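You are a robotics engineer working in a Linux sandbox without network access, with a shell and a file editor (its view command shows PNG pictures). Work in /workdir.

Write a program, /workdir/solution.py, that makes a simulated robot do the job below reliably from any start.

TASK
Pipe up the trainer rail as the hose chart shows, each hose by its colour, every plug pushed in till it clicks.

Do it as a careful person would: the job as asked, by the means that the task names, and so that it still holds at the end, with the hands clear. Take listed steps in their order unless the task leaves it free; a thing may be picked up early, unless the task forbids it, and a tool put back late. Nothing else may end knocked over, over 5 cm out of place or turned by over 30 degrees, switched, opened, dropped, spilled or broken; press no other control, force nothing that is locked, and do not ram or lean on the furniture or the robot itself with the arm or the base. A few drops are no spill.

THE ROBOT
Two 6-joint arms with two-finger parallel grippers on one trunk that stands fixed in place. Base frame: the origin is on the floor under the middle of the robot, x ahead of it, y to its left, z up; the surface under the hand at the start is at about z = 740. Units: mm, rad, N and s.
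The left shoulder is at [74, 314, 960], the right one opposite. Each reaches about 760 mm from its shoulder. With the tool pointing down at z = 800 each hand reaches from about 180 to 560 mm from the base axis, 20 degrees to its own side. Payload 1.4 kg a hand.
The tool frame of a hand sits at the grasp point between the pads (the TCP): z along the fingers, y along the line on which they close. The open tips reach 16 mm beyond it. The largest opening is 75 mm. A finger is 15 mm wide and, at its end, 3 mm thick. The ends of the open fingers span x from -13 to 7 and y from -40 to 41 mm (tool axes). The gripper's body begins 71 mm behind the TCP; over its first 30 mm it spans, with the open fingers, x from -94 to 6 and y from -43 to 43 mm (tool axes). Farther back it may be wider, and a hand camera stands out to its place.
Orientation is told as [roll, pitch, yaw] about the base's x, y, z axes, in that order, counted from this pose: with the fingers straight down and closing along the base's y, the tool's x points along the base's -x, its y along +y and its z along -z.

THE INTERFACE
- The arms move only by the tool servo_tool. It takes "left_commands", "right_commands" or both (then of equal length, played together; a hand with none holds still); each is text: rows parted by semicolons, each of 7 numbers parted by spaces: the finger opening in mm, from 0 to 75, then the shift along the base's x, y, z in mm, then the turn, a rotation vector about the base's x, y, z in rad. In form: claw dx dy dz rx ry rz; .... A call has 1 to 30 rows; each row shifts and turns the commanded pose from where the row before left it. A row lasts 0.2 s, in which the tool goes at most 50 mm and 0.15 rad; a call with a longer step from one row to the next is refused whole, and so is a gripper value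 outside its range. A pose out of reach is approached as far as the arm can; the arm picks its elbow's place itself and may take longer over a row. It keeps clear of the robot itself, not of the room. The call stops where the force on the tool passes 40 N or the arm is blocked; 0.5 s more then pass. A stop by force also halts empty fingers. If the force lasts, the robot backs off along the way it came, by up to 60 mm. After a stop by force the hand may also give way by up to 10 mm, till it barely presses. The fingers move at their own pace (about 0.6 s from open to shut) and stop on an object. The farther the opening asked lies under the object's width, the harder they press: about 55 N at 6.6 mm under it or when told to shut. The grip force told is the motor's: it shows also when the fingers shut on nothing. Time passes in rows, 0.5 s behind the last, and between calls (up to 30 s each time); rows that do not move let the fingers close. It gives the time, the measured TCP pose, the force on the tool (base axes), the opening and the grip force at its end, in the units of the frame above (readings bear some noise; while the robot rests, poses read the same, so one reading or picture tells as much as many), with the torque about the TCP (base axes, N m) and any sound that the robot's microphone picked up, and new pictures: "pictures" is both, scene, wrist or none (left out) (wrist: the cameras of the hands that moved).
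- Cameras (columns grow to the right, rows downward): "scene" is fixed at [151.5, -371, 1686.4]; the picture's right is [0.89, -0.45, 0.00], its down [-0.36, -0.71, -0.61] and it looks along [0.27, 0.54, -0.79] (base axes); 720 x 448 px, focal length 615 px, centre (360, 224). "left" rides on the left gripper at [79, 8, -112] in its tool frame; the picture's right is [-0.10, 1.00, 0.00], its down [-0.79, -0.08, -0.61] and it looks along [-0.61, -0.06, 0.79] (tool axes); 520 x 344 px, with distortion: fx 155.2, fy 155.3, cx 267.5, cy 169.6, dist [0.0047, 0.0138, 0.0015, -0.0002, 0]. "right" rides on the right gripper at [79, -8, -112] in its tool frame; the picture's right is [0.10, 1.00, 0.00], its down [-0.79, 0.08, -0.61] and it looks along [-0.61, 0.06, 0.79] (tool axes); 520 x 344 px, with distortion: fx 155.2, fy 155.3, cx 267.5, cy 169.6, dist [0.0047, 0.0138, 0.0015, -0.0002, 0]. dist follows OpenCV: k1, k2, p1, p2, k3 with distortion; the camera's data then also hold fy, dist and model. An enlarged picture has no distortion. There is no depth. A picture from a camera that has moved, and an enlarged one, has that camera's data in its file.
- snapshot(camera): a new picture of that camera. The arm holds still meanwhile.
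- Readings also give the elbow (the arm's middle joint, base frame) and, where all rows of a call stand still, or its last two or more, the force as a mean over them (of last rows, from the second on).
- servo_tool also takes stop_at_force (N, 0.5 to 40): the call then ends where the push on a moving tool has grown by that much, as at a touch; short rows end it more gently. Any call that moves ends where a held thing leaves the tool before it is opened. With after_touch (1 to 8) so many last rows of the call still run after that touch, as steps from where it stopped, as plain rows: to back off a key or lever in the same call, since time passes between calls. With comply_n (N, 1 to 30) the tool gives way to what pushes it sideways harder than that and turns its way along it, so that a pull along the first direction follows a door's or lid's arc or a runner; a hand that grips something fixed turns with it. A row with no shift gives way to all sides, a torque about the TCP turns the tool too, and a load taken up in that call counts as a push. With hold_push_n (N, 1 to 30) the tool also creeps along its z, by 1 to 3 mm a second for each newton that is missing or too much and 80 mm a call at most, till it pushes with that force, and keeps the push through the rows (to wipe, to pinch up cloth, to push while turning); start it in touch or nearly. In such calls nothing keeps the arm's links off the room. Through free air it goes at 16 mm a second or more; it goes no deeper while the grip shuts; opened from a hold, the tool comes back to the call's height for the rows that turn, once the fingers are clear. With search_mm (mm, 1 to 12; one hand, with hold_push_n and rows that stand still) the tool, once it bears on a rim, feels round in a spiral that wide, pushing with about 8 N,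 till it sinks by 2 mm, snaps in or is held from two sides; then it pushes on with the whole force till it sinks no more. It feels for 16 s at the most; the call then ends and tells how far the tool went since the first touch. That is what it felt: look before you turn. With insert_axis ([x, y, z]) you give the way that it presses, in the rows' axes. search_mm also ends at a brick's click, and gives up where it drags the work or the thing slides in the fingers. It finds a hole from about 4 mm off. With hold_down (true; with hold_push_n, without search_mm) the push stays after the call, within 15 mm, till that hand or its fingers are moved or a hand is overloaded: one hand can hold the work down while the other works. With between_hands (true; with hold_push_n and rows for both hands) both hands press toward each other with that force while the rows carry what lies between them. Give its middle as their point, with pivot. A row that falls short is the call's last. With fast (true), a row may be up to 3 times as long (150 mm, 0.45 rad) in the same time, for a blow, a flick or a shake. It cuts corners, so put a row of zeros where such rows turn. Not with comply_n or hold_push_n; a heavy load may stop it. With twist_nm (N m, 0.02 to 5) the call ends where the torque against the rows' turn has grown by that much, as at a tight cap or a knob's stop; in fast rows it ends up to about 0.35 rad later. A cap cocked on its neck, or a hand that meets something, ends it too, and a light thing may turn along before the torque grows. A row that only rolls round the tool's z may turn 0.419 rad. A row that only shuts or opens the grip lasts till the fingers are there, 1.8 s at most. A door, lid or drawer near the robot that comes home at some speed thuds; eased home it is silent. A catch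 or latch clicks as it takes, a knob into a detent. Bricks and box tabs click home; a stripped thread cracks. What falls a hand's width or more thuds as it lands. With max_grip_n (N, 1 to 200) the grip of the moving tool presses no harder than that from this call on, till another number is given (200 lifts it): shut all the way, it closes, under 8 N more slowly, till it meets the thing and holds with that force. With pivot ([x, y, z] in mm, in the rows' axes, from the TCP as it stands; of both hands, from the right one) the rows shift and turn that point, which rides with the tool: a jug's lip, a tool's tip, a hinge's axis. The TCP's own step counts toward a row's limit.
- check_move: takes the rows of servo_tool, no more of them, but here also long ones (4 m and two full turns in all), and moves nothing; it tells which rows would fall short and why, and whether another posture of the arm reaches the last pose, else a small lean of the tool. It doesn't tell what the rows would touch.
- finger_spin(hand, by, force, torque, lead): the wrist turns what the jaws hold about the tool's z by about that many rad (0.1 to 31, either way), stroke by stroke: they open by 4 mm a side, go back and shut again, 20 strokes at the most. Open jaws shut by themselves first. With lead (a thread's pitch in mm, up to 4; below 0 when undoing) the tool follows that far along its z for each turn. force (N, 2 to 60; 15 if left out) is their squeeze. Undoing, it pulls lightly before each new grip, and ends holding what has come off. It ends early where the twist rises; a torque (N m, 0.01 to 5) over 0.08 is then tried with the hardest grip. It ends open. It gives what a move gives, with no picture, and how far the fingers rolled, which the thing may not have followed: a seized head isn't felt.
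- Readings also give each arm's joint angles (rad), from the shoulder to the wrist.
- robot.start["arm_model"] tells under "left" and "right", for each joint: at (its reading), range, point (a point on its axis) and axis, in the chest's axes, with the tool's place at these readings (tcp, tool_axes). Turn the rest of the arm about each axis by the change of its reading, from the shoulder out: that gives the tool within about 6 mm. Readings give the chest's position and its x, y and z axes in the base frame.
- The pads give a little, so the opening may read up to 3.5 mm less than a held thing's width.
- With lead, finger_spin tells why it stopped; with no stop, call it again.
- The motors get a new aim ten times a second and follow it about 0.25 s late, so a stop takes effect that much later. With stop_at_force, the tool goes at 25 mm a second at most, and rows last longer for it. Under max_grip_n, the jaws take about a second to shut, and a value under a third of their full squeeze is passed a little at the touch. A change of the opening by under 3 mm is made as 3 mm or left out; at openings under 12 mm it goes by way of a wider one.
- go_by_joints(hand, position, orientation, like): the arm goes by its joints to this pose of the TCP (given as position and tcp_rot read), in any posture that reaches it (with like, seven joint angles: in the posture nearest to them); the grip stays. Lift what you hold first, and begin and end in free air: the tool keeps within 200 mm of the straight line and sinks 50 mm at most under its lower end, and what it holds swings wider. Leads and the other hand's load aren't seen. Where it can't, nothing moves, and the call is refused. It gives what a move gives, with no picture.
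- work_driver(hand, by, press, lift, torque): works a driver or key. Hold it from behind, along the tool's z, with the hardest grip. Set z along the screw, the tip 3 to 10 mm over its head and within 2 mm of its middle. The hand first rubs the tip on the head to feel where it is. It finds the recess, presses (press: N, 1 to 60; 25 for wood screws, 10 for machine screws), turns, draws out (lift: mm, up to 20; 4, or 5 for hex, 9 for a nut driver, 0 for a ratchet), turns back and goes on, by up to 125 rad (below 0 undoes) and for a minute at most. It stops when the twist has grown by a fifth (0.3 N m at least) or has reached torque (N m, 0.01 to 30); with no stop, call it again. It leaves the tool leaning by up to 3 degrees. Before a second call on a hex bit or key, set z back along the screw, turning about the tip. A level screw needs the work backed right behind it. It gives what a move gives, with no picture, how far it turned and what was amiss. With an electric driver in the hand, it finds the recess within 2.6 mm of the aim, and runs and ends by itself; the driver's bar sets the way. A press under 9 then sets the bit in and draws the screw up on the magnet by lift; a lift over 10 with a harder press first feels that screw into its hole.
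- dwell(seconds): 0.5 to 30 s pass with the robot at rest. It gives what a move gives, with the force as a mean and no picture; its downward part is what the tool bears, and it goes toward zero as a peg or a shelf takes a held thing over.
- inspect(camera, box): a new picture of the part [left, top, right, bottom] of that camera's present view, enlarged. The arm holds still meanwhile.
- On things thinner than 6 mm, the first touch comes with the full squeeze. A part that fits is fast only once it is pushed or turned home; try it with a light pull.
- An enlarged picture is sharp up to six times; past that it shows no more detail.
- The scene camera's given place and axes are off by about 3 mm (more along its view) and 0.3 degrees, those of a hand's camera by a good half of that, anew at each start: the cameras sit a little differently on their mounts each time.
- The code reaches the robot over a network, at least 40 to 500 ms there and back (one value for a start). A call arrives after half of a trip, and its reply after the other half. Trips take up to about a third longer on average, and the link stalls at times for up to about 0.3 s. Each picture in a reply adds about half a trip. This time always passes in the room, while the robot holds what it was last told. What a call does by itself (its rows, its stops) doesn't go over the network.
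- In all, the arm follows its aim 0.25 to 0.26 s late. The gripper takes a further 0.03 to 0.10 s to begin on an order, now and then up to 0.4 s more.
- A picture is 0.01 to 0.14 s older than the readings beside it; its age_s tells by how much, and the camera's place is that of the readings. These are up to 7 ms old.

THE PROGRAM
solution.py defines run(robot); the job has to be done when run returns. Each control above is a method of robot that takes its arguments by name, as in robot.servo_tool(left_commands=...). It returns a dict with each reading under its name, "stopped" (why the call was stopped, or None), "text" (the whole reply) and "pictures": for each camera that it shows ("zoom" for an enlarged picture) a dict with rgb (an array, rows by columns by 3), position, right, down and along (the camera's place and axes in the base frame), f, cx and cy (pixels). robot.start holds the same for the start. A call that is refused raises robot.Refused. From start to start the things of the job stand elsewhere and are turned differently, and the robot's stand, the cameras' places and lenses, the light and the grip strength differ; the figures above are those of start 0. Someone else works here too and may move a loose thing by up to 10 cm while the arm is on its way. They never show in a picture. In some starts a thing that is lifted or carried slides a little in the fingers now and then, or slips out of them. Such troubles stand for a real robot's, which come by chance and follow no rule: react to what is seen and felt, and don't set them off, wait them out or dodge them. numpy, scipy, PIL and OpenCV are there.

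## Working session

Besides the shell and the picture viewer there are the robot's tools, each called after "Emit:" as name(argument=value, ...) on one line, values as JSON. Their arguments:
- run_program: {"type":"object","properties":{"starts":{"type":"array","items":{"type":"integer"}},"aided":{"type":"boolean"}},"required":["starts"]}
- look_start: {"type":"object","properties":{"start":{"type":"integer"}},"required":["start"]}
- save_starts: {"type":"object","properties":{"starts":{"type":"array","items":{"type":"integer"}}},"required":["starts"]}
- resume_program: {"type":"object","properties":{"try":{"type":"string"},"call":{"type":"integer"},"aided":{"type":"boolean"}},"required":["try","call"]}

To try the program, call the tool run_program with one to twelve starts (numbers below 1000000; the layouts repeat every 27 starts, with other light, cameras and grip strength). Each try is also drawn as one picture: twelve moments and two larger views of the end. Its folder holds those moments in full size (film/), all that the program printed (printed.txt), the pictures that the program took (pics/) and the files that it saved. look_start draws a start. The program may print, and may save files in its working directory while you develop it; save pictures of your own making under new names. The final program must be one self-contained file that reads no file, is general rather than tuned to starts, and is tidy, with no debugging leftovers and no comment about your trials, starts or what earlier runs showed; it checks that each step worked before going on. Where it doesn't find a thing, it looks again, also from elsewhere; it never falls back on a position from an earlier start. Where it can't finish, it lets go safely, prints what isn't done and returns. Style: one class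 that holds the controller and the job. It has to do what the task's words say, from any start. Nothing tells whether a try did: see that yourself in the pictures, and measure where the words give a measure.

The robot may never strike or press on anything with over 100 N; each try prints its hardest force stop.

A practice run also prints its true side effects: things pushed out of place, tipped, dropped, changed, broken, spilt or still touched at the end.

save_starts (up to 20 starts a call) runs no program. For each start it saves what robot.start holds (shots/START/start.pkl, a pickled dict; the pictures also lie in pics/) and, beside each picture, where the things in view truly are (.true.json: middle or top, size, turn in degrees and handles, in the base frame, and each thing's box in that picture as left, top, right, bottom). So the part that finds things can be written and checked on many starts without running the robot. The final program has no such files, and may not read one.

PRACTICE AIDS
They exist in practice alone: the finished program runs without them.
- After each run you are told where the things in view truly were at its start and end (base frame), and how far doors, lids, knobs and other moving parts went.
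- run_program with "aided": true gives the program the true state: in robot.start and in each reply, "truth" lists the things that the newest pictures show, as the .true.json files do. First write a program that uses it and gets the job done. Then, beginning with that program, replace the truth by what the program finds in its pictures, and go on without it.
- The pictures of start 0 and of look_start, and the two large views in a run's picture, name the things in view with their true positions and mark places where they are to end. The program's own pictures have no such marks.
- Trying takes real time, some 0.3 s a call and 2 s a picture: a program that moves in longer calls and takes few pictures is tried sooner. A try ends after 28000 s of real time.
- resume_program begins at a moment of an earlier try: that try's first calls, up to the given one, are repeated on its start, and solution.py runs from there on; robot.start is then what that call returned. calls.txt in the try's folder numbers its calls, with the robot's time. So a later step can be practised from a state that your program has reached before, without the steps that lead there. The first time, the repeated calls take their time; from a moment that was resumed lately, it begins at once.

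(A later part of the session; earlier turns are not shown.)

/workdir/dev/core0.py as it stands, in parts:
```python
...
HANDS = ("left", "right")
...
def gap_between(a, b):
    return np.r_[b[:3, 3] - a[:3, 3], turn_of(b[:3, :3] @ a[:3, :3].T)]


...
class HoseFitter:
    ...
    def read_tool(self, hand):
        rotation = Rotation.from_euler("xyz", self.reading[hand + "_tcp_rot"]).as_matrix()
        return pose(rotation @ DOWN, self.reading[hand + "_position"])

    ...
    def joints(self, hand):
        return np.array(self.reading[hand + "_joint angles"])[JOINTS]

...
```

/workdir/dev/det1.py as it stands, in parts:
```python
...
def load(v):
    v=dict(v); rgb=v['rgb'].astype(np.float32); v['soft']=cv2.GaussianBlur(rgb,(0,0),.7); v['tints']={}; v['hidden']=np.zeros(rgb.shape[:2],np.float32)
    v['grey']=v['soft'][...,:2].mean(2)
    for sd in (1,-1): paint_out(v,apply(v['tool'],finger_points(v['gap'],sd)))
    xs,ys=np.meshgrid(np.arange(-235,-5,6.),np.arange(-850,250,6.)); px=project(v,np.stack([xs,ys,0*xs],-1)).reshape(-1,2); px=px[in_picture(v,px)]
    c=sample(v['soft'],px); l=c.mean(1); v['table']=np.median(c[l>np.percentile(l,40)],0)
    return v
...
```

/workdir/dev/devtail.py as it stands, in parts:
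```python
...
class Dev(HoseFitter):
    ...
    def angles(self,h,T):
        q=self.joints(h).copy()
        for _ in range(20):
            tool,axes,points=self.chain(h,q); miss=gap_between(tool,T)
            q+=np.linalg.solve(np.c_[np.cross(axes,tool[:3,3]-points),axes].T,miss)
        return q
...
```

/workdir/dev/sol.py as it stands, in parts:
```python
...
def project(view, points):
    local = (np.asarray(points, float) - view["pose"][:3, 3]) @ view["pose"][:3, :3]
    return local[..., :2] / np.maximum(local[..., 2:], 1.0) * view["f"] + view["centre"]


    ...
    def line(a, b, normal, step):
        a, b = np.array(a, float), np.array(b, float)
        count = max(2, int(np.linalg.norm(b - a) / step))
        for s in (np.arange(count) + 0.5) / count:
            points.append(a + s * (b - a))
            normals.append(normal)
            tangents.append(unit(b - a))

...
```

```bash
cd /workdir; cat dev/exp7.py; echo ------; cat dev/exp8.py; echo -----; cat dev/det1.py; echo ----; cat dev/sv1.py
```

```text
import sys; sys.path.insert(0,'/workdir/dev')
import plug0
def run(robot):
    s=Dev(robot,resume='011_start4')
    Dev.note=lambda s,*w: None if 'register' in w else print('%.0f'%s.reading['clock'],*w,flush=True)
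    try:
        h='left'; P=0.5; port=PORTS[3]
        G=pose(hand_turn(0,P).T,[4.4,-.7,9.6])
        def see(width=170):
            nonlocal G
            v=s.look(h,port-[10,0,0],width); s.register([v]); v=plug0.prep(v,'yellow')
            F,H,m,n=plug0.fit_plug([v],s.tool(h)@G,np.diag([2,2,2,.05,.05,.05])**2,(2,1,.5,.3,.3),True)
            F=pose(position=1.4*unit(F[:3,3]-v['pose'][:3,3]))@F
            G=np.linalg.inv(s.tool(h))@F
            return F
        def tip(): return apply(s.tool(h)@G,[32,0,0])-port
        def goal(x,off=(0,0)): return pose(position=port+[x-32,*off])@np.linalg.inv(G)
        def enter():
            see(); log=[]
            if tip()[0]>3: return
            s.move(h,goal(-8),pace=15); see(); off=np.zeros(2)
            for k in range(12):
                s.move(h,goal(-4,off),goal(-3.9,off),goal(7,off),pace=5); t0=tip(); see(); t=tip(); log.append(np.round(t,1).tolist())
                if t[0]>2.5: break
                off=off-t[1:]*(1 if k==0 else .6)
            print('enter',log,np.round(off,1))
        K=np.array([80,80,80,10,10,10.])
        def push(ws,**k):
            q0=s.angles(h,s.solve(h,goal(12))[1]); tool,axes,points=s.chain(h,q0)
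            C=np.linalg.inv(s.correction(h,q0)); p=apply(C,port+[12,0,0])
            J=np.cross(axes,p-points)@C[:3,:3]/1000
            T=[s.aim[h]]+[s.chain(h,q0+J@w/K)[0] for w in ws]
            r=s.servo(h,[gap_between(a,b) for a,b in zip(T,T[1:])],**k); return r.get('heard'),(r['stopped'] or '')[11:17],np.round(tip(),1).tolist()
        def prof(f,up,hold,down): return f*np.r_[np.linspace(0,1,up+1)[1:],[1]*hold,np.linspace(1,0,down+1)[1:]]
        def plain(f,fz=0): return push([[a,0,fz*a/f] for a in prof(f,7,2,7)])
        def wig(f):
            a=prof(f,6,8,6); z=np.r_[[0]*6,2,4,2,0,-2,-4,-2,0,[0]*6]
            return push(np.c_[a,0*a,z])
        def held(f): return push([[a,0,0] for a in prof(f,7,10,7)],hold_push_n=1,insert_axis=[0,1,0])
        for name,fn in (('plain',plain),('up',lambda f:plain(f,3)),('down',lambda f:plain(f,-3)),('wig',wig),('held',held),('down6',lambda f:plain(f,-6))):
            for f in (16,18,20,22,24,27):
                if tip()[0]<3: enter()
                r=fn(f); print(name,f,*r)
                if r[0]: break
            see(); print('  G',np.round(G[:3,3],1),np.round(turn_of(G[:3,:3]@hand_turn(0,P)),3),np.round(tip(),1))
            for f in (-11,-13,-15,-18):
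                if not r[0] or tip()[0]<8: break
                r2=push([[a,0,0] for a in prof(f,5,1,5)[:-1]])
                if r2[0]: print(' pull',f,*r2)
            enter()
    finally: s.dump()
------

def run(robot):
    s=Dev(robot)
    try:
        for h,other,ys in (('left','right',(80,-120,-320)),('right','left',(-320,-520,-720))):
            s.park(other); s.calibrate(h)
            for y in ys:
                s.move(h,pose(hand_turn(0,.15),[-165,y,190]),pace=45)
                v=s.look(h,[-150,y,0],260); v['tag']='survey'
                for dy in (-80,80): s.look(h,[-130,y+dy,0],173)['tag']='half'
        s.park('right')
        v['truth']=[(t['name'].split()[0],s.from_base(t['centre']),t['yaw'],t['tilt']) for t in s.truth()]
    finally: s.dump()
-----
import pickle,sys,time
from sol import *
def load(v):
    v=dict(v); rgb=v['rgb'].astype(np.float32); v['soft']=cv2.GaussianBlur(rgb,(0,0),.7); v['tints']={}; v['hidden']=np.zeros(rgb.shape[:2],np.float32)
    v['grey']=v['soft'][...,:2].mean(2)
    for sd in (1,-1): paint_out(v,apply(v['tool'],finger_points(v['gap'],sd)))
    xs,ys=np.meshgrid(np.arange(-235,-5,6.),np.arange(-850,250,6.)); px=project(v,np.stack([xs,ys,0*xs],-1)).reshape(-1,2); px=px[in_picture(v,px)]
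    c=sample(v['soft'],px); l=c.mean(1); v['table']=np.median(c[l>np.percentile(l,40)],0)
    return v
if __name__=='__main__':
  ims=[]
  for run in sys.argv[1:]:
    D=pickle.load(open('../runs/%s/views.pkl'%run,'rb'))
    V=[load(v) for v in D['views'] if v.get('tag')=='survey']
    truth=[v for v in D['views'] if 'truth' in v][0]['truth']
    print(run); t0=time.time()
    for v in V:
        out=[]
        for col in COLOURS:
            for sc,F in find_plugs(v,col):
                F2,q=fit_plug(v,col,F,[3,3,1,.05,.05,.2],(2,1,.6))
                t=min([t for t in truth if t[0]==col],key=lambda t:np.linalg.norm(t[1]-F[:3,3]))
                e=apply(F2,[6,0,0])-t[1]
                out.append('%s %.2f %.2f dy%.0f e%.0f,%.0f a%.0f'%(col[:3],sc,q,F[1,3]-v['pose'][1,3],e[0],e[1],np.degrees(wrapped(heading(F2)-np.radians(t[2]+90)))))
        print(' | '.join(out))
    print(time.time()-t0)
----
import pickle,sys
from core0 import *
rows=[];raw=[]
for run in sys.argv[1:]:
    D=pickle.load(open('../runs/%s/views.pkl'%run,'rb'))
    V=[v for v in D['views'] if v.get('tag')=='survey']
    ys,xs=np.meshgrid(np.arange(280.,-900,-.8),np.arange(60.,-300,-.8)); P=np.stack([xs,ys,0*xs+7],-1)
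    best=np.full(xs.shape,1e9); out=np.zeros(xs.shape+(3,),np.uint8)
    for v in V:
        px=project(v,P); ok=(px>0).all(-1)&(px<[520,347]).all(-1); d=np.where(ok,np.abs(ys-v['pose'][1,3]),1e9)
        im=sample(v['rgb'],px); m=d<best; out[m]=im[m]; best=np.minimum(best,d)
    rows.append(out)
cv2.imwrite('m.png',np.vstack(rows)[...,::-1])
cv2.imwrite('m2.png',np.vstack([np.hstack([v['rgb'] for v in D['views'] if v.get('tag') in('survey','half')][k:k+3]) for k in (3,12)])[...,::-1])
```

```bash
cd /workdir/dev; ls ../runs; python3 sv1.py 020_start0 020_start3 020_start15 020_start17; ls ../runs/020_start0; python3 - <<'E'
import json,glob
t=json.load(open(glob.glob('../shots/0/pics/*scene*.true.json')[0]))
print(json.dumps(t)[:3000])
E
```

```text
003_start4
004_start4
005_start31
005_start58
006_start4
007_start4
008_start4
009_start4
010_start4
011_start4
012_start4
013_start4
014_start4
015_start4
016_start4
017_start4
018_start4
019_start4
020_start0
020_start15
020_start17
020_start3
calls.txt
film
film.png
pics
printed.txt
solution.py
views.pkl
{"time_s": 0.0, "things": [{"name": "red hose", "centre": [414.0, 102.0, 744.0], "corners": [[384.0, 56.0, 743.0], [490.0, 50.0, 748.0], [480.0, 166.0, 748.0], [371.0, 136.0, 743.0]], "top_z": 748.0, "box": [340, 264, 424, 338]}, {"name": "red hose plug", "centre": [504.0, 168.0, 748.0], "size": [15.0, 15.0, 52.0], "yaw": -85.0, "tilt": 90, "foot_top_z": [740.0, 755.0], "box": [385, 252, 410, 267]}, {"name": "red hose plug", "centre": [514.0, 52.0, 748.0], "size": [15.0, 15.0, 52.0], "yaw": -85.0, "tilt": 90, "foot_top_z": [740.0, 755.0], "box": [422, 297, 448, 315]}, {"name": "blue hose", "centre": [387.0, 297.0, 744.0], "corners": [[353.0, 260.0, 743.0], [472.0, 250.0, 748.0], [444.0, 361.0, 748.0], [344.0, 332.0, 743.0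]], "top_z": 748.0, "box": [282, 198, 363, 256]}, {"name": "blue hose plug", "centre": [468.0, 363.0, 748.0], "size": [15.0, 15.0, 52.0], "yaw": -85.0, "tilt": 90, "foot_top_z": [740.0, 755.0], "box": [323, 188, 347, 201]}, {"name": "blue hose plug", "centre": [496.0, 250.0, 748.0], "size": [15.0, 15.0, 52.0], "yaw": -88.0, "tilt": 90, "foot_top_z": [740.0, 755.0], "box": [361, 222, 386, 236]}, {"name": "yellow hose", "centre": [392.0, 285.0, 746.0], "corners": [[451.0, 213.0, 748.0], [472.0, 327.0, 748.0], [367.0, 332.0, 745.0], [349.0, 257.0, 748.0]], "top_z": 749.0, "box": [288, 205, 361, 262]}, {"name": "yellow hose plug", "centre": [495.0, 321.0, 748.0], "size": [15.0, 15.0, 52.0], "yaw": -103.0, "tilt": 90, "foot_top_z": [740.0, 755.0], "box": [344, 199, 370, 209]}, {"name": "yellow hose plug", "centre": [475.0, 207.0, 748.0], "size": [15.0, 15.0, 52.0], "yaw": -103.0, "tilt": 90, "foot_top_z": [740.0, 755.0], "box": [360, 244, 388, 255]}, {"name": "green hose", "centre": [283.0, -120.0, 742.0], "corners": [[339.0, -192.0, 748.0], [365.0, -79.0, 748.0], [260.0, -72.0, 740.0], [242.0, -153.0, 737.0]], "top_z": 748.0, "box": [329, 407, 397, 448]}, {"name": "green hose plug", "centre": [389.0, -85.0, 748.0], "size": [15.0, 15.0, 52.0], "yaw": -103.0, "tilt": 90, "foot_top_z": [740.0, 755.0], "box": [396, 398, 429, 412]}, {"name": "green hose plug", "centre": [362.0, -198.0, 748.0], "size": [15.0, 15.0, 52.0], "yaw": -103.0, "tilt": 90, "foot_top_z": [740.0, 755.0]}, {"name": "black hose", "centre": [326.0, 7.0, 744.0], "corners": [[298.0, -37.0, 743.0], [404.0, -43.0, 748.0], [391.0, 72.0, 749.0], [289.0, 45.0, 743.0]], "top_z": 749.0, "box": [317, 324, 408, 408]}, {"name": "black hose plug", "centre": [415.0, 74.0, 748.0], "size": [15.0, 15.0, 52.0], "yaw": -84.0, "tilt":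 88, "foot_top_z": [739.0, 757.0], "box": [366, 310, 393, 328]}, {"name": "black hose plug", "centre": [428.0, -41.0, 748.0], "size": [15.0, 15.0, 52.0], "yaw": -85.0, "tilt": 90, "foot_top_z": [740.0, 755.0], "box": [406, 362, 434, 381]}]}
```

View /workdir/dev/m.png

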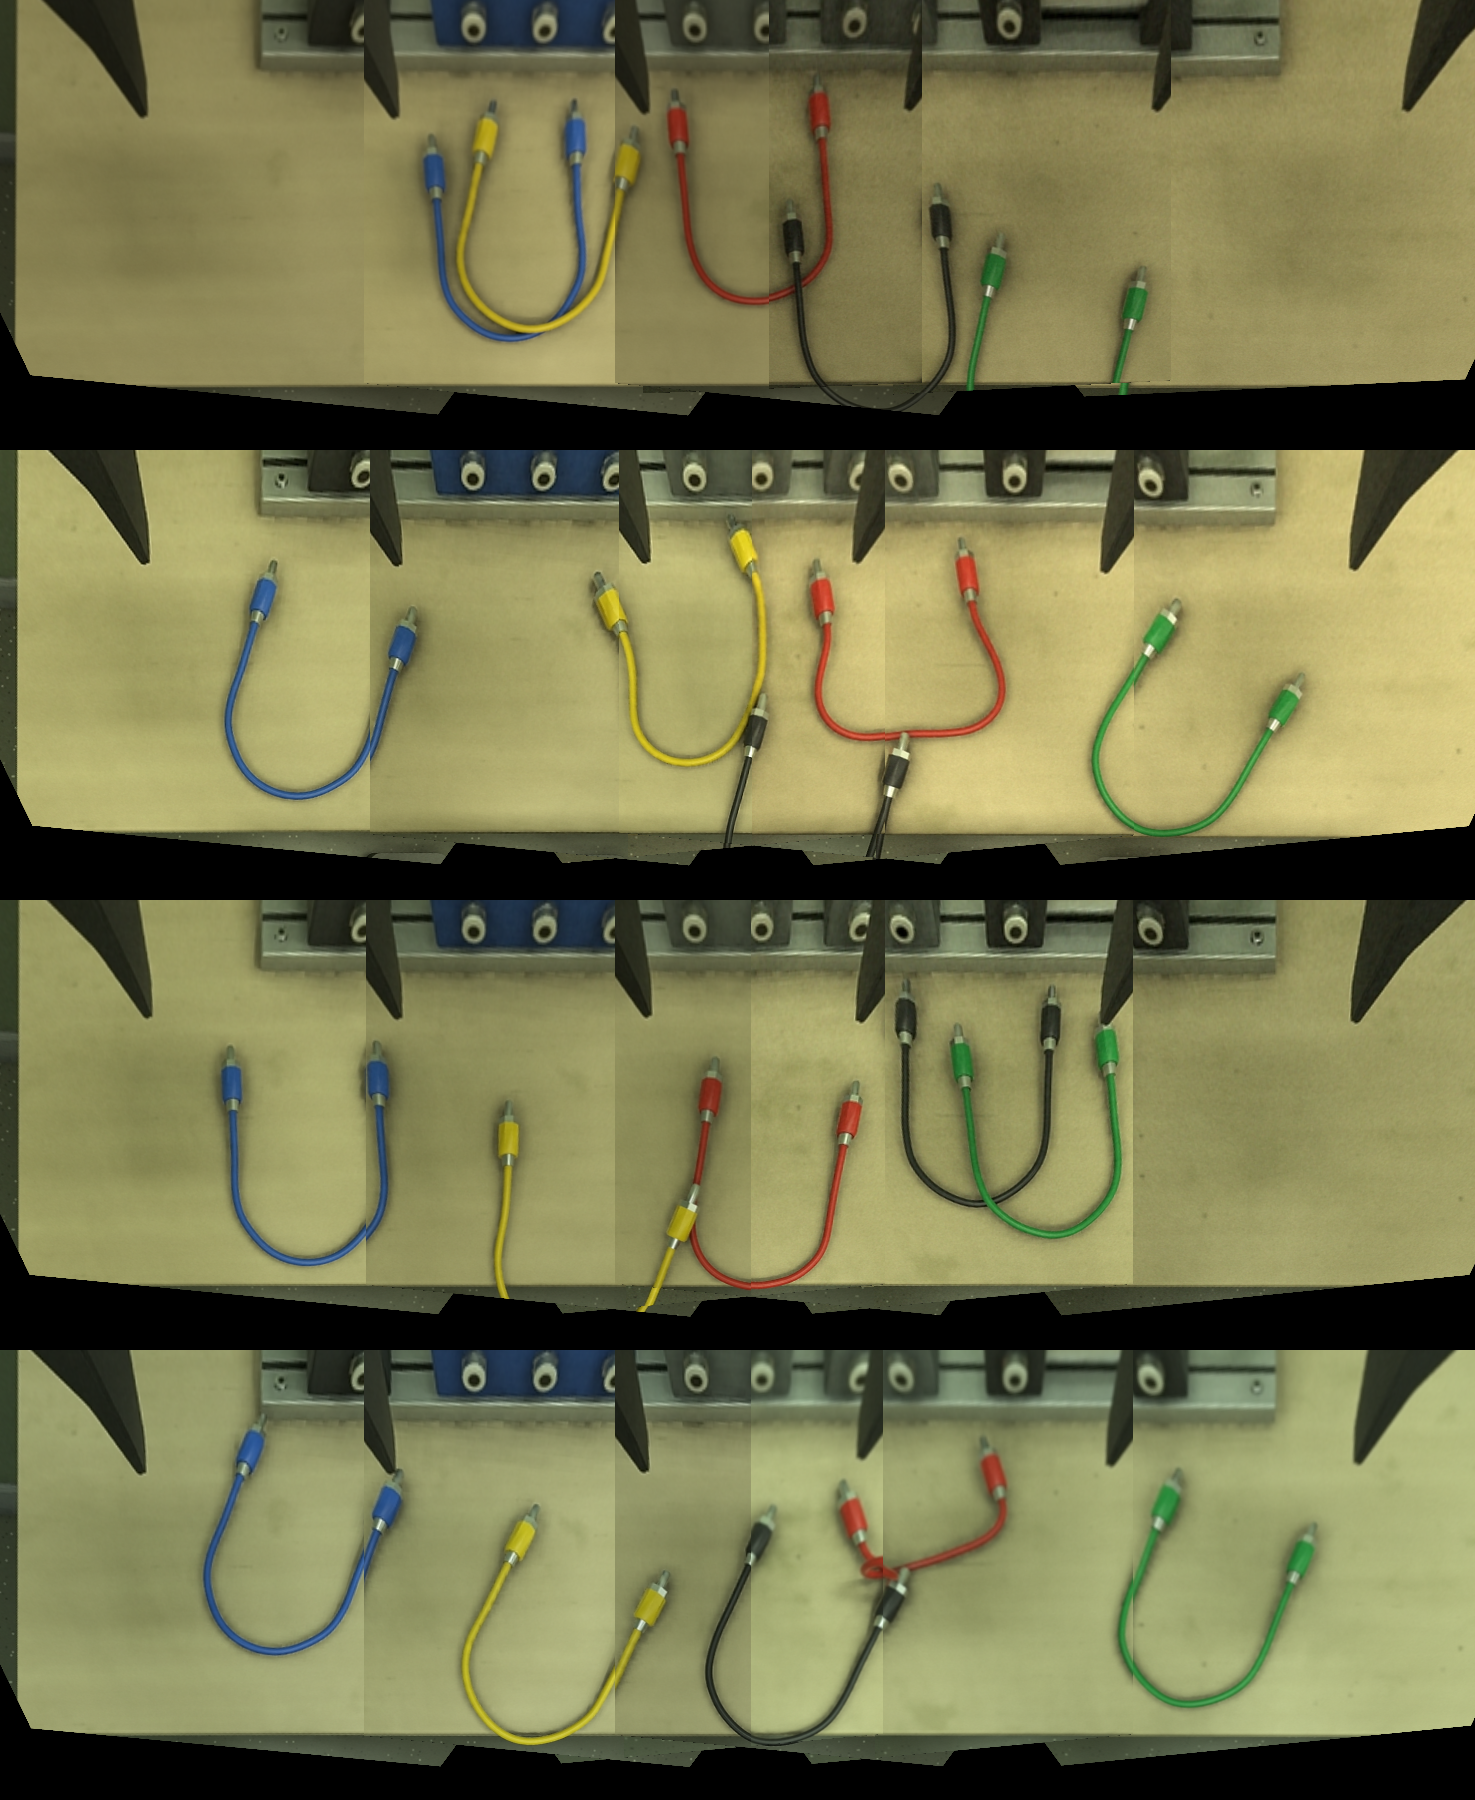

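```bash
cd /workdir/dev; cat > lag1.py <<'E'
import pickle,sys
from core0 import *
exec(open('devtail.py').read())
np.set_printoptions(suppress=True,linewidth=200)
for run in sys.argv[1:]:
    D=pickle.load(open('../runs/%s/views.pkl'%run,'rb'))
    s=Dev.__new__(Dev); s.__dict__.update(D['fixed'])
    prev={}
    for st in D['states']:
        s.__dict__.update(st)
        for h in HANDS:
            q=s.joints(h); qa=s.angles(h,s.aim[h]); qr=s.angles(h,s.read_tool(h))
            if h in prev and np.abs(qa-prev[h]).max()>2e-3:
                print(h[0],np.round(gap_between(s.aim[h],s.read_tool(h))[:3],1),'lag mrad',np.round((qr-qa)*1000).astype(int),'step',np.round((qa-prev[h])*1000).astype(int),s.reading[h+'_wrist_force'])
            prev[h]=qa
E
python3 lag1.py 020_start0 020_start3 | cut -c1-150; python3 lag1.py 011_start4 | cut -c1-150 | tail -32
```

```text
l [-1.2  1.3 -0.3] lag mrad [-4 -5  5  1 -6 -9] step [1351 -160  439 -701  253 1291] [-2.4, 1.0, -0.4]
l [-1.1  1.9  0.4] lag mrad [  0 -10  13  -5   5   3] step [ 109  420 -287  -46 -177 -263] [-3.0, 2.3, -1.1]
l [-0.2 -0.4 -0. ] lag mrad [ 1  1 -2  3  0  0] step [-869 -315  477 -226 -407 -890] [-0.8, -0.2, -1.6]
l [-0.4  0.6  0.4] lag mrad [ 1 -4  4 -2  3  0] step [ 751  200 -118  -50  792 1498] [0.9, -0.4, -0.1]
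l [-0.2 -1.4 -0.4] lag mrad [ 2 -5  9 -6 -1  1] step [-1137   249  -686   679  -560 -1441] [-4.2, -2.0, -1.3]
l [-0.4 -0.3 -0.9] lag mrad [ 0 -1  5 -4 -2 -2] step [ 529 -241  325 -106   71  524] [1.9, 1.2, 0.7]
l [ 0.1 -1.7  0.6] lag mrad [ 4 -3  1 -5  1  2] step [ 547  190 -255   81   76  542] [-1.5, 0.8, -0.8]
l [ 0.  -1.4 -1.2] lag mrad [ 7 -4  9 -7  8  5] step [-1134  -419   392  -124  -162  -816] [-1.4, -1.0, -0.3]
r [-2.   0.1 -0.2] lag mrad [ 4 -5  5  2  1  2] step [1204  -82  151 -212  360  831] [0.0, -1.4, 0.5]
r [-0.3 -1.3  0.2] lag mrad [-1 -6  7 -3  4  6] step [ 124  423 -304  -35 -128 -231] [-3.1, -2.3, -2.3]
r [-1.5 -0.3  1. ] lag mrad [ 1 -8  3  5  5 -1] step [-862 -328  488 -228 -405 -884] [-1.0, 1.2, 0.8]
r [-0.8 -0.5  0.8] lag mrad [-1 -5  1  4 -3  2] step [ 752  201 -115  -49  794 1497] [-0.5, -1.7, -0.4]
r [  0.7 -35.5  -5.4] lag mrad [   -28 -19239  38395 -19186     53     18] step [   314  20077 -40073  20266   -374      8] [0.7, 0.8, 0.0]
r [  0.4 -34.7  -7.9] lag mrad [ -61 -107  181 -119   37  -21] step [  -322 -19828  39388 -19591    -33   -329] [0.7, 1.2, 1.1]
r [  0.2 -34.1  -8.8] lag mrad [-100  -48   93 -108    2  -50] step [-529 -242  328 -107  -74 -525] [-1.1, 0.9, -0.1]
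r [ -1.  -33.7  -7.9] lag mrad [-101   27   13  -94  -30  -41] step [-659 -226  134  -43  -98 -346] [-2.4, 1.5, -1.4]
l [-0.1 -0.1  0.5] lag mrad [-3  0 -2  2 -6 -1] step [  96 -284  587 -726  265   39] [1.3, 0.0, 0.6]
l [-0.   0.6  1.3] lag mrad [ 1 -5  2  1  6  8] step [ 112  399 -298  -63 -163 -272] [-1.1, 0.9, 0.0]
l [-1.2 -0.3  0. ] lag mrad [ 4  1 -4 10  9  5] step [-869 -288  455 -233 -408 -891] [-2.2, -0.5, -0.3]
l [-0.9 -0.7 -0.4] lag mrad [ 1 -2  3 -2 -5 -1] step [ 748  198 -111  -59  793 1494] [-2.2, 2.4, 0.8]
l [ 0.3 -0.3 -0.1] lag mrad [ 2  5 -5  5  3  5] step [-1094   -73  -268   581  -547 -1398] [-2.4, -1.1, -0.9]
l [-1.2 -1.2 -0.5] lag mrad [ 5 -2  4  0  0  4] step [ 683 -151  165  -29   91  677] [-2.3, 0.9, -1.2]
l [ 0.4 -0.2  0.3] lag mrad [-2  1 -3  1 -4  0] step [ 577  342 -400   91   72  574] [-0.5, 0.4, 0.2]
l [-0.7 -2.3  0.2] lag mrad [ 7 -8  7  0  6  9] step [-1358  -338   279  -115  -183 -1041] [-1.3, -1.7, -0.9]
r [-1.6 -0.1 -0.9] lag mrad [ 0 -1  3  3 -5  2] step [1206  -80  149 -210  364  842] [1.9, -0.1, 0.1]
r [ 0.3 -0.2  1.5] lag mrad [ 0 -4  0  1  4  5] step [  89  437 -299  -49 -156 -290] [1.7, 2.0, 0.5]
r [-0.6  1.5  0.3] lag mrad [ 6 -3  1  3  3  3] step [-866 -322  475 -210 -406 -889] [-2.9, 0.8, -1.1]
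r [-0.1  0.5  0.1] lag mrad [ 3  3 -4  6  5  4] step [ 748  186  -91  -81  792 1495] [-1.7, -2.7, -0.8]
r [2.4 0.2 2.8] lag mrad [ -3   7 -24  14   3   0] step [  356   565 -1197   918  -358    42] [2.1, 1.3, 0.5]
r [-0.2  1.7 -1.4] lag mrad [ 7  7 -3 -1  5  5] step [-388 -569  845 -311  -43 -387] [3.3, 0.9, 0.6]
r [-0.4  1.6  0.4] lag mrad [ 9 -4  3  0  8  8] step [-645 -151  170  -37  -91 -639] [-0.9, 0.0, 0.0]
r [-1.3  1.9 -0.8] lag mrad [ 6 -8 11 -3  7  4] step [-514  -64  -50  -22  -80 -201] [-1.7, 2.3, -1.5]
l [-17.1   0.2  -8.1] lag mrad [ 6  1  8 62 -2  0] step [ -1  -2  -5 -24   3   0] [-1.5, -0.1, 0.4]
l [-30.2   1.4 -18.4] lag mrad [  7   7  18 100  -5   0] step [ -2  -5 -10 -47   6   0] [-6.5, 0.6, 0.3]
l [-43.3   2.1 -29.1] lag mrad [  8  10  31 138 -10   1] step [ -2  -5 -10 -47   6   0] [-6.7, -0.3, 1.6]
l [-59.4   3.  -46.9] lag mrad [  8  22  43 191 -20  -3] step [ -3  -7 -15 -71   9   0] [-7.3, -0.3, -1.6]
l [0. 0. 0.] lag mrad [0 0 0 0 0 0] step [ 10  23  38 211 -26  -2] [1.6, -1.7, -0.7]
l [ 1.9 -0.1  0.2] lag mrad [  0  -2   8 -21   2   0] step [ 0 -3  5  1 -1  1] [0.5, 0.2, 1.1]
```

```bash
cd /workdir/dev; python3 - <<'E'
import pickle
D=pickle.load(open('../runs/020_start0/views.pkl','rb'))
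for st in D['states'][11:15]:
    print(repr(st['reading']['text'])[-900:]); print([k for k in st['reading'] if not k.startswith(('left','right'))]); print()
E
sed -n 36,44p ../runs/020_start0/calls.txt | cut -c1-260; cat rails.py | head -30; python3 - <<'E'
import pickle
R=pickle.load(open('/workdir/dev/rails.pkl','rb')); print(type(R)); print(list(R.items())[:3] if isinstance(R,dict) else R[:3])
E
```

```text
"clock: 28.9\nleft_position: [302.4, 469.7, 959.3]\nleft_tcp_rot: [0.005, -0.307, 0.283]\nleft_wrist_force: [-0.4, -1.5, 0.6]\nleft_ft_torque: [0.02, 0.03, 0.01]\nleft_finger_gap: 75.0\nleft_grasp_force: 0.0\nleft_joint angles: [-0.618, -0.017, 0.0, 1.916, 0.951, 1.477, -0.319]\nleft_elbow: [72.0, 309.0, 1224.0]\nright_position: [368.9, -329.3, 884.6]\nright_tcp_rot: [-0.032, -0.485, 0.501]\nright_wrist_force: [-1.0, 1.2, 0.8]\nright_ft_torque: [-0.02, 0.0, -0.03]\nright_finger_gap: 75.0\nright_grasp_force: 0.0\nright_joint angles: [-0.157, -0.014, 0.0, 2.251, 0.49, 1.307, -0.595]\nright_elbow: [76.1, -302.9, 1223.9]\nright joints allow a turn about the tool's z of: [2.793, -1.396]\nchest position: [0.1, -0.1, 960.0]\nchest axes: [[1.0, 0.0, 0.0], [0.0, 1.0, 0.0], [0.0, 0.0, 1.0]]"
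['stopped', 'text', 'clock', 'chest position', 'chest axes', 'truth']

"clock: 31.4\nleft_position: [302.4, 469.8, 959.4]\nleft_tcp_rot: [0.005, -0.307, 0.283]\nleft_wrist_force: [-0.1, -0.8, -1.2]\nleft_ft_torque: [0.01, 0.04, 0.04]\nleft_finger_gap: 75.0\nleft_grasp_force: 0.1\nleft_joint angles: [-0.618, -0.017, 0.0, 1.915, 0.951, 1.477, -0.319]\nleft_elbow: [72.0, 309.0, 1224.0]\nright_position: [380.7, -148.1, 866.6]\nright_tcp_rot: [0.002, -0.634, -0.415]\nright_wrist_force: [-0.5, -1.7, -0.4]\nright_ft_torque: [0.01, 0.04, 0.03]\nright_finger_gap: 75.0\nright_grasp_force: 0.0\nright_joint angles: [0.592, 0.19, 0.0, 2.133, 0.442, 2.093, 0.904]\nright_elbow: [117.8, -261.2, 1218.9]\nright joints allow a turn about the tool's z of: [1.047, -3.142]\nchest position: [0.1, -0.1, 960.0]\nchest axes: [[1.0, 0.0, 0.0], [0.0, 1.0, 0.0], [0.0, 0.0, 1.0]]"
['stopped', 'text', 'clock', 'chest position', 'chest axes', 'truth']

.4, 469.8, 959.4]\nleft_tcp_rot: [0.005, -0.307, 0.283]\nleft_wrist_force: [-0.2, -1.1, -1.0]\nleft_ft_torque: [0.01, 0.02, 0.02]\nleft_finger_gap: 75.0\nleft_grasp_force: 0.0\nleft_joint angles: [-0.618, -0.017, 0.0, 1.915, 0.951, 1.477, -0.319]\nleft_elbow: [72.0, 309.0, 1224.0]\nright_position: [373.7, 80.4, 930.2]\nright_tcp_rot: [-0.012, -0.246, -0.063]\nright_wrist_force: [0.7, 0.8, 0.0]\nright_ft_torque: [-0.01, 0.01, -0.03]\nright_finger_gap: 75.0\nright_grasp_force: 0.1\nright_joint angles: [0.88, 1.035, 0.0, 0.45, 1.52, 1.777, 0.93]\nright_elbow: [217.1, -110.1, 1095.0]\nright hand out of reach, approached as far as the arm can: row 7 (row 7: joint 4 at its end (1 is at the shoulder); short by 23.0 mm and 0.052 rad)\nright joints allow a turn about the tool's z of: [1.047, 0.0]\nchest position: [0.1, -0.1, 960.0]\nchest axes: [[1.0, 0.0, 0.0],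 [0.0, 1.0, 0.0], [0.0, 0.0, 1.0]]"
['stopped', 'text', 'clock', 'chest position', 'chest axes', 'truth']

"clock: 35.7\nleft_position: [302.5, 469.8, 959.4]\nleft_tcp_rot: [0.005, -0.307, 0.283]\nleft_wrist_force: [-0.7, 0.2, 0.8]\nleft_ft_torque: [0.0, -0.03, 0.01]\nleft_finger_gap: 75.0\nleft_grasp_force: 0.1\nleft_joint angles: [-0.618, -0.017, 0.0, 1.915, 0.951, 1.477, -0.319]\nleft_elbow: [72.0, 309.0, 1224.0]\nright_position: [376.1, -120.1, 925.5]\nright_tcp_rot: [-0.035, -0.237, -0.047]\nright_wrist_force: [0.7, 1.2, 1.1]\nright_ft_torque: [-0.04, -0.02, -0.03]\nright_finger_gap: 75.0\nright_grasp_force: 0.2\nright_joint angles: [0.525, 0.337, 0.0, 1.63, 0.993, 1.728, 0.562]\nright_elbow: [153.2, -245.9, 1209.0]\nright joints allow a turn about the tool's z of: [1.396, -2.793]\nchest position: [0.1, -0.1, 960.0]\nchest axes: [[1.0, 0.0, 0.0], [0.0, 1.0, 0.0], [0.0, 0.0, 1.0]]"
['stopped', 'text', 'clock', 'chest position', 'chest axes', 'truth']

36 31.4 s servo_tool
37 31.4 s inspect
38 31.5 s inspect
39 33.6 s servo_tool
40 33.7 s inspect
41 33.8 s inspect
42 33.9 s inspect
43 35.7 s servo_tool
44 35.7 s inspect
from geo import *
def topdown(p,z,xr=(450,800),yr=(-500,700),s=2):
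    X,Y=np.meshgrid(np.arange(*xr,s),np.arange(*yr,s),indexing='ij')
    uv=(proj(p,np.stack([X.ravel(),Y.ravel(),z+0*X.ravel()],1))-.5).reshape(X.shape+(2,)).astype(np.float32)
    return cv2.remap(p['rgb'],uv[...,0],uv[...,1],cv2.INTER_LINEAR)
res={}
for n in range(40):
    p=pickle.load(open(f'../shots/{n}/start.pkl','rb'))['pictures']['scene']
    im=topdown(p,814).astype(np.float32); best=(-1,)
    f=np.dstack([im[...,2]-im[...,0],im.mean(2)*.5])
    for a in np.arange(-.3,.31,.01):
        X,Y=np.meshgrid(np.arange(-100,200,2),np.arange(-480,80,2),indexing='ij')
        U=np.cos(a)*X+np.sin(a)*Y; V=-np.sin(a)*X+np.cos(a)*Y
        T=np.zeros(X.shape+(3,),np.float32)+[190,180,120]; M=np.zeros(X.shape,np.float32)
        for y,w,c,lw in ((0,34,(60,60,50),30),(-150,78,(50,90,150),45),(-305,47,(130,140,110),42),(-425,47,(130,140,110),42)):
            m=(abs(V-y)<w)&(U>14)&(U<94); T[m]=c; M[m]=1
            T[(abs(V-y)<lw)&(abs(U-28.7)<8)]=(240,240,200)
        T=np.dstack([T[...,2]-T[...,0],T.mean(2)*.5]).astype(np.float32)
        ff=cv2.copyMakeBorder(f,50,50,0,0,cv2.BORDER_REPLICATE)
        r=np.nan_to_num(cv2.matchTemplate(ff,T,cv2.TM_CCOEFF_NORMED,mask=M),posinf=0); k=np.unravel_index(r.argmax(),r.shape)
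        if r.max()>best[0]: best=(r.max(),450-100+2*k[0]+100,-500+2*k[1]+480,a)
    res[n]=best[1:]; print(n,np.round(best,2),'x at far end',round(best[1]+650*np.sin(best[3])),flush=True)
pickle.dump(res,open('rails.pkl','wb'))
<class 'dict'>
[(0, (np.int64(536), np.int64(426), np.float64(0.010000000000000286))), (1, (np.int64(536), np.int64(332), np.float64(2.7755575615628914e-16))), (2, (np.int64(540), np.int64(434), np.float64(2.7755575615628914e-16)))]
```

```bash
cd /workdir/dev; cat > lay1.py <<'E'
import pickle,json,glob,numpy as np,cv2
R=pickle.load(open('rails.pkl','rb'))
cols=dict(red=(40,40,220),blue=(220,90,30),yellow=(0,200,230),green=(40,160,40),black=(0,0,0))
tiles=[]
for n in range(27):
    T={}
    for f in glob.glob(f'../shots/{n}/pics/*.true.json'):
        for t in json.load(open(f))['things']: T[(t['name'],tuple(t['centre']))]=t
    x0,y0,a=R[n]; x0+=4
    im=np.full((190,600,3),235,np.uint8)
    P=lambda x,y:(int((265-(y-y0))*.5),int((25-(x-x0))*.5))
    cv2.line(im,P(x0-247,y0+265),P(x0-247,y0-900),(150,150,150))
    for y,c in zip([0,100,150,200,280,330,400,450,530,650],'red red blue yellow blue green yellow black green black'.split()): cv2.circle(im,P(x0+8,y0-y),4,cols[c],-1)
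    for t in T.values():
        c=cols.get(t['name'].split()[0])
        if c is None: continue
        if 'plug' in t['name']:
            d=np.array([np.cos(np.radians(t['yaw']+90)),np.sin(np.radians(t['yaw']+90))]); p=np.array(t['centre'][:2])
            cv2.line(im,P(*(p-26*d)),P(*(p+26*d)),c,5)
        elif 'corners' in t:
            q=np.array(t['corners'])[:,:2]; cv2.polylines(im,[np.array([P(*k) for k in q])],True,c,1)
    cv2.line(im,P(x0-200,0),P(x0-340,0),(255,0,255)); cv2.putText(im,'%d x%d y%d'%(n,x0,y0),(3,180),0,.5,(0,0,0)); cv2.rectangle(im,(0,0),(599,189),(0,0,0))
    tiles.append(im)
cv2.imwrite('m.png',np.vstack([np.hstack(tiles[k:k+3]) for k in range(0,27,3)]))
E
python3 lay1.py
```

```text
(no output)
```

View /workdir/dev/m.png

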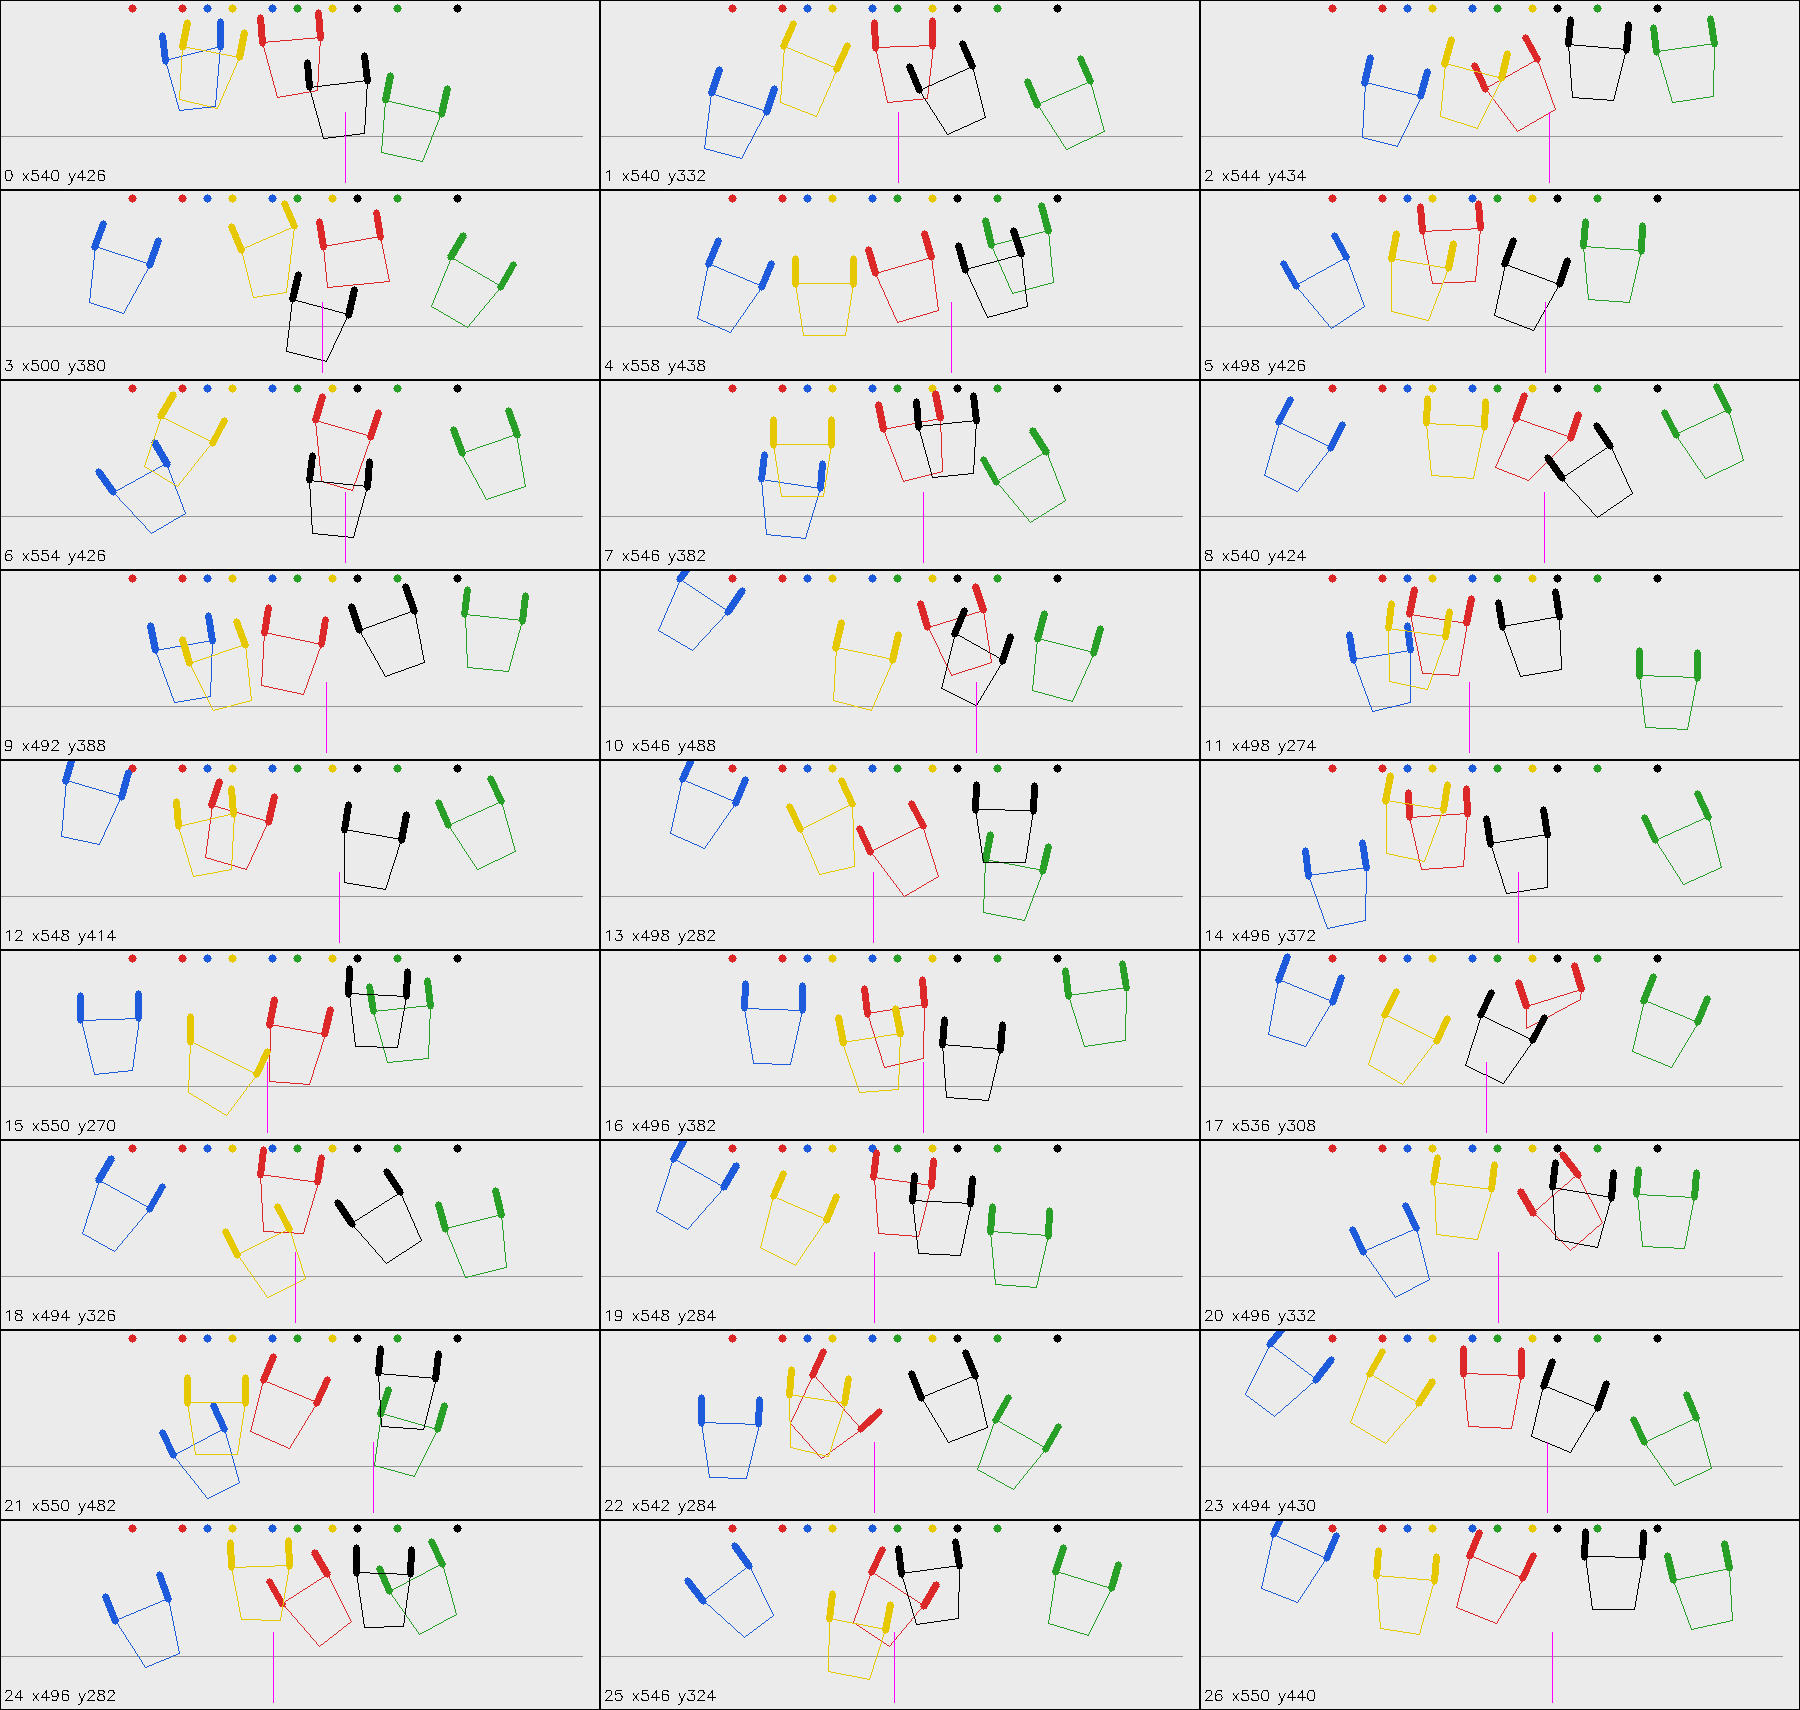

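```bash
cd /workdir/dev; cat > blk1.py <<'E'
from det1 import *
rows=[]
for run in sys.argv[1:]:
    D=pickle.load(open('../runs/%s/views.pkl'%run,'rb'))
    V=[load(v) for v in D['views'] if v.get('tag')=='survey']
    truth=[v for v in D['views'] if 'truth' in v][0]['truth']
    row=[]
    for t in truth:
        if t[0]!='black': continue
        for v in sorted(V,key=lambda v:abs(v['pose'][1,3]-t[1][1]))[:3]:
            c=project(v,t[1]); M=np.array([[3.5,0,140-3.5*c[0]],[0,3.5,140-3.5*c[1]]])
            light=np.log((v['soft']+8)/(v['table']+8)).max(-1)
            a=cv2.warpAffine(v['rgb'],M,(280,280),flags=cv2.INTER_CUBIC)
            b=cv2.applyColorMap(cv2.warpAffine(np.clip((light+1.8)*127,0,255).astype(np.uint8),M,(280,280)),cv2.COLORMAP_JET)[...,::-1]
            row.append(np.vstack([a,b]))
    rows.append(np.hstack(row))
cv2.imwrite('m.png',np.vstack(rows)[...,::-1])
E
python3 blk1.py 020_start0 020_start15 020_start17
```

```text
(no output)
```

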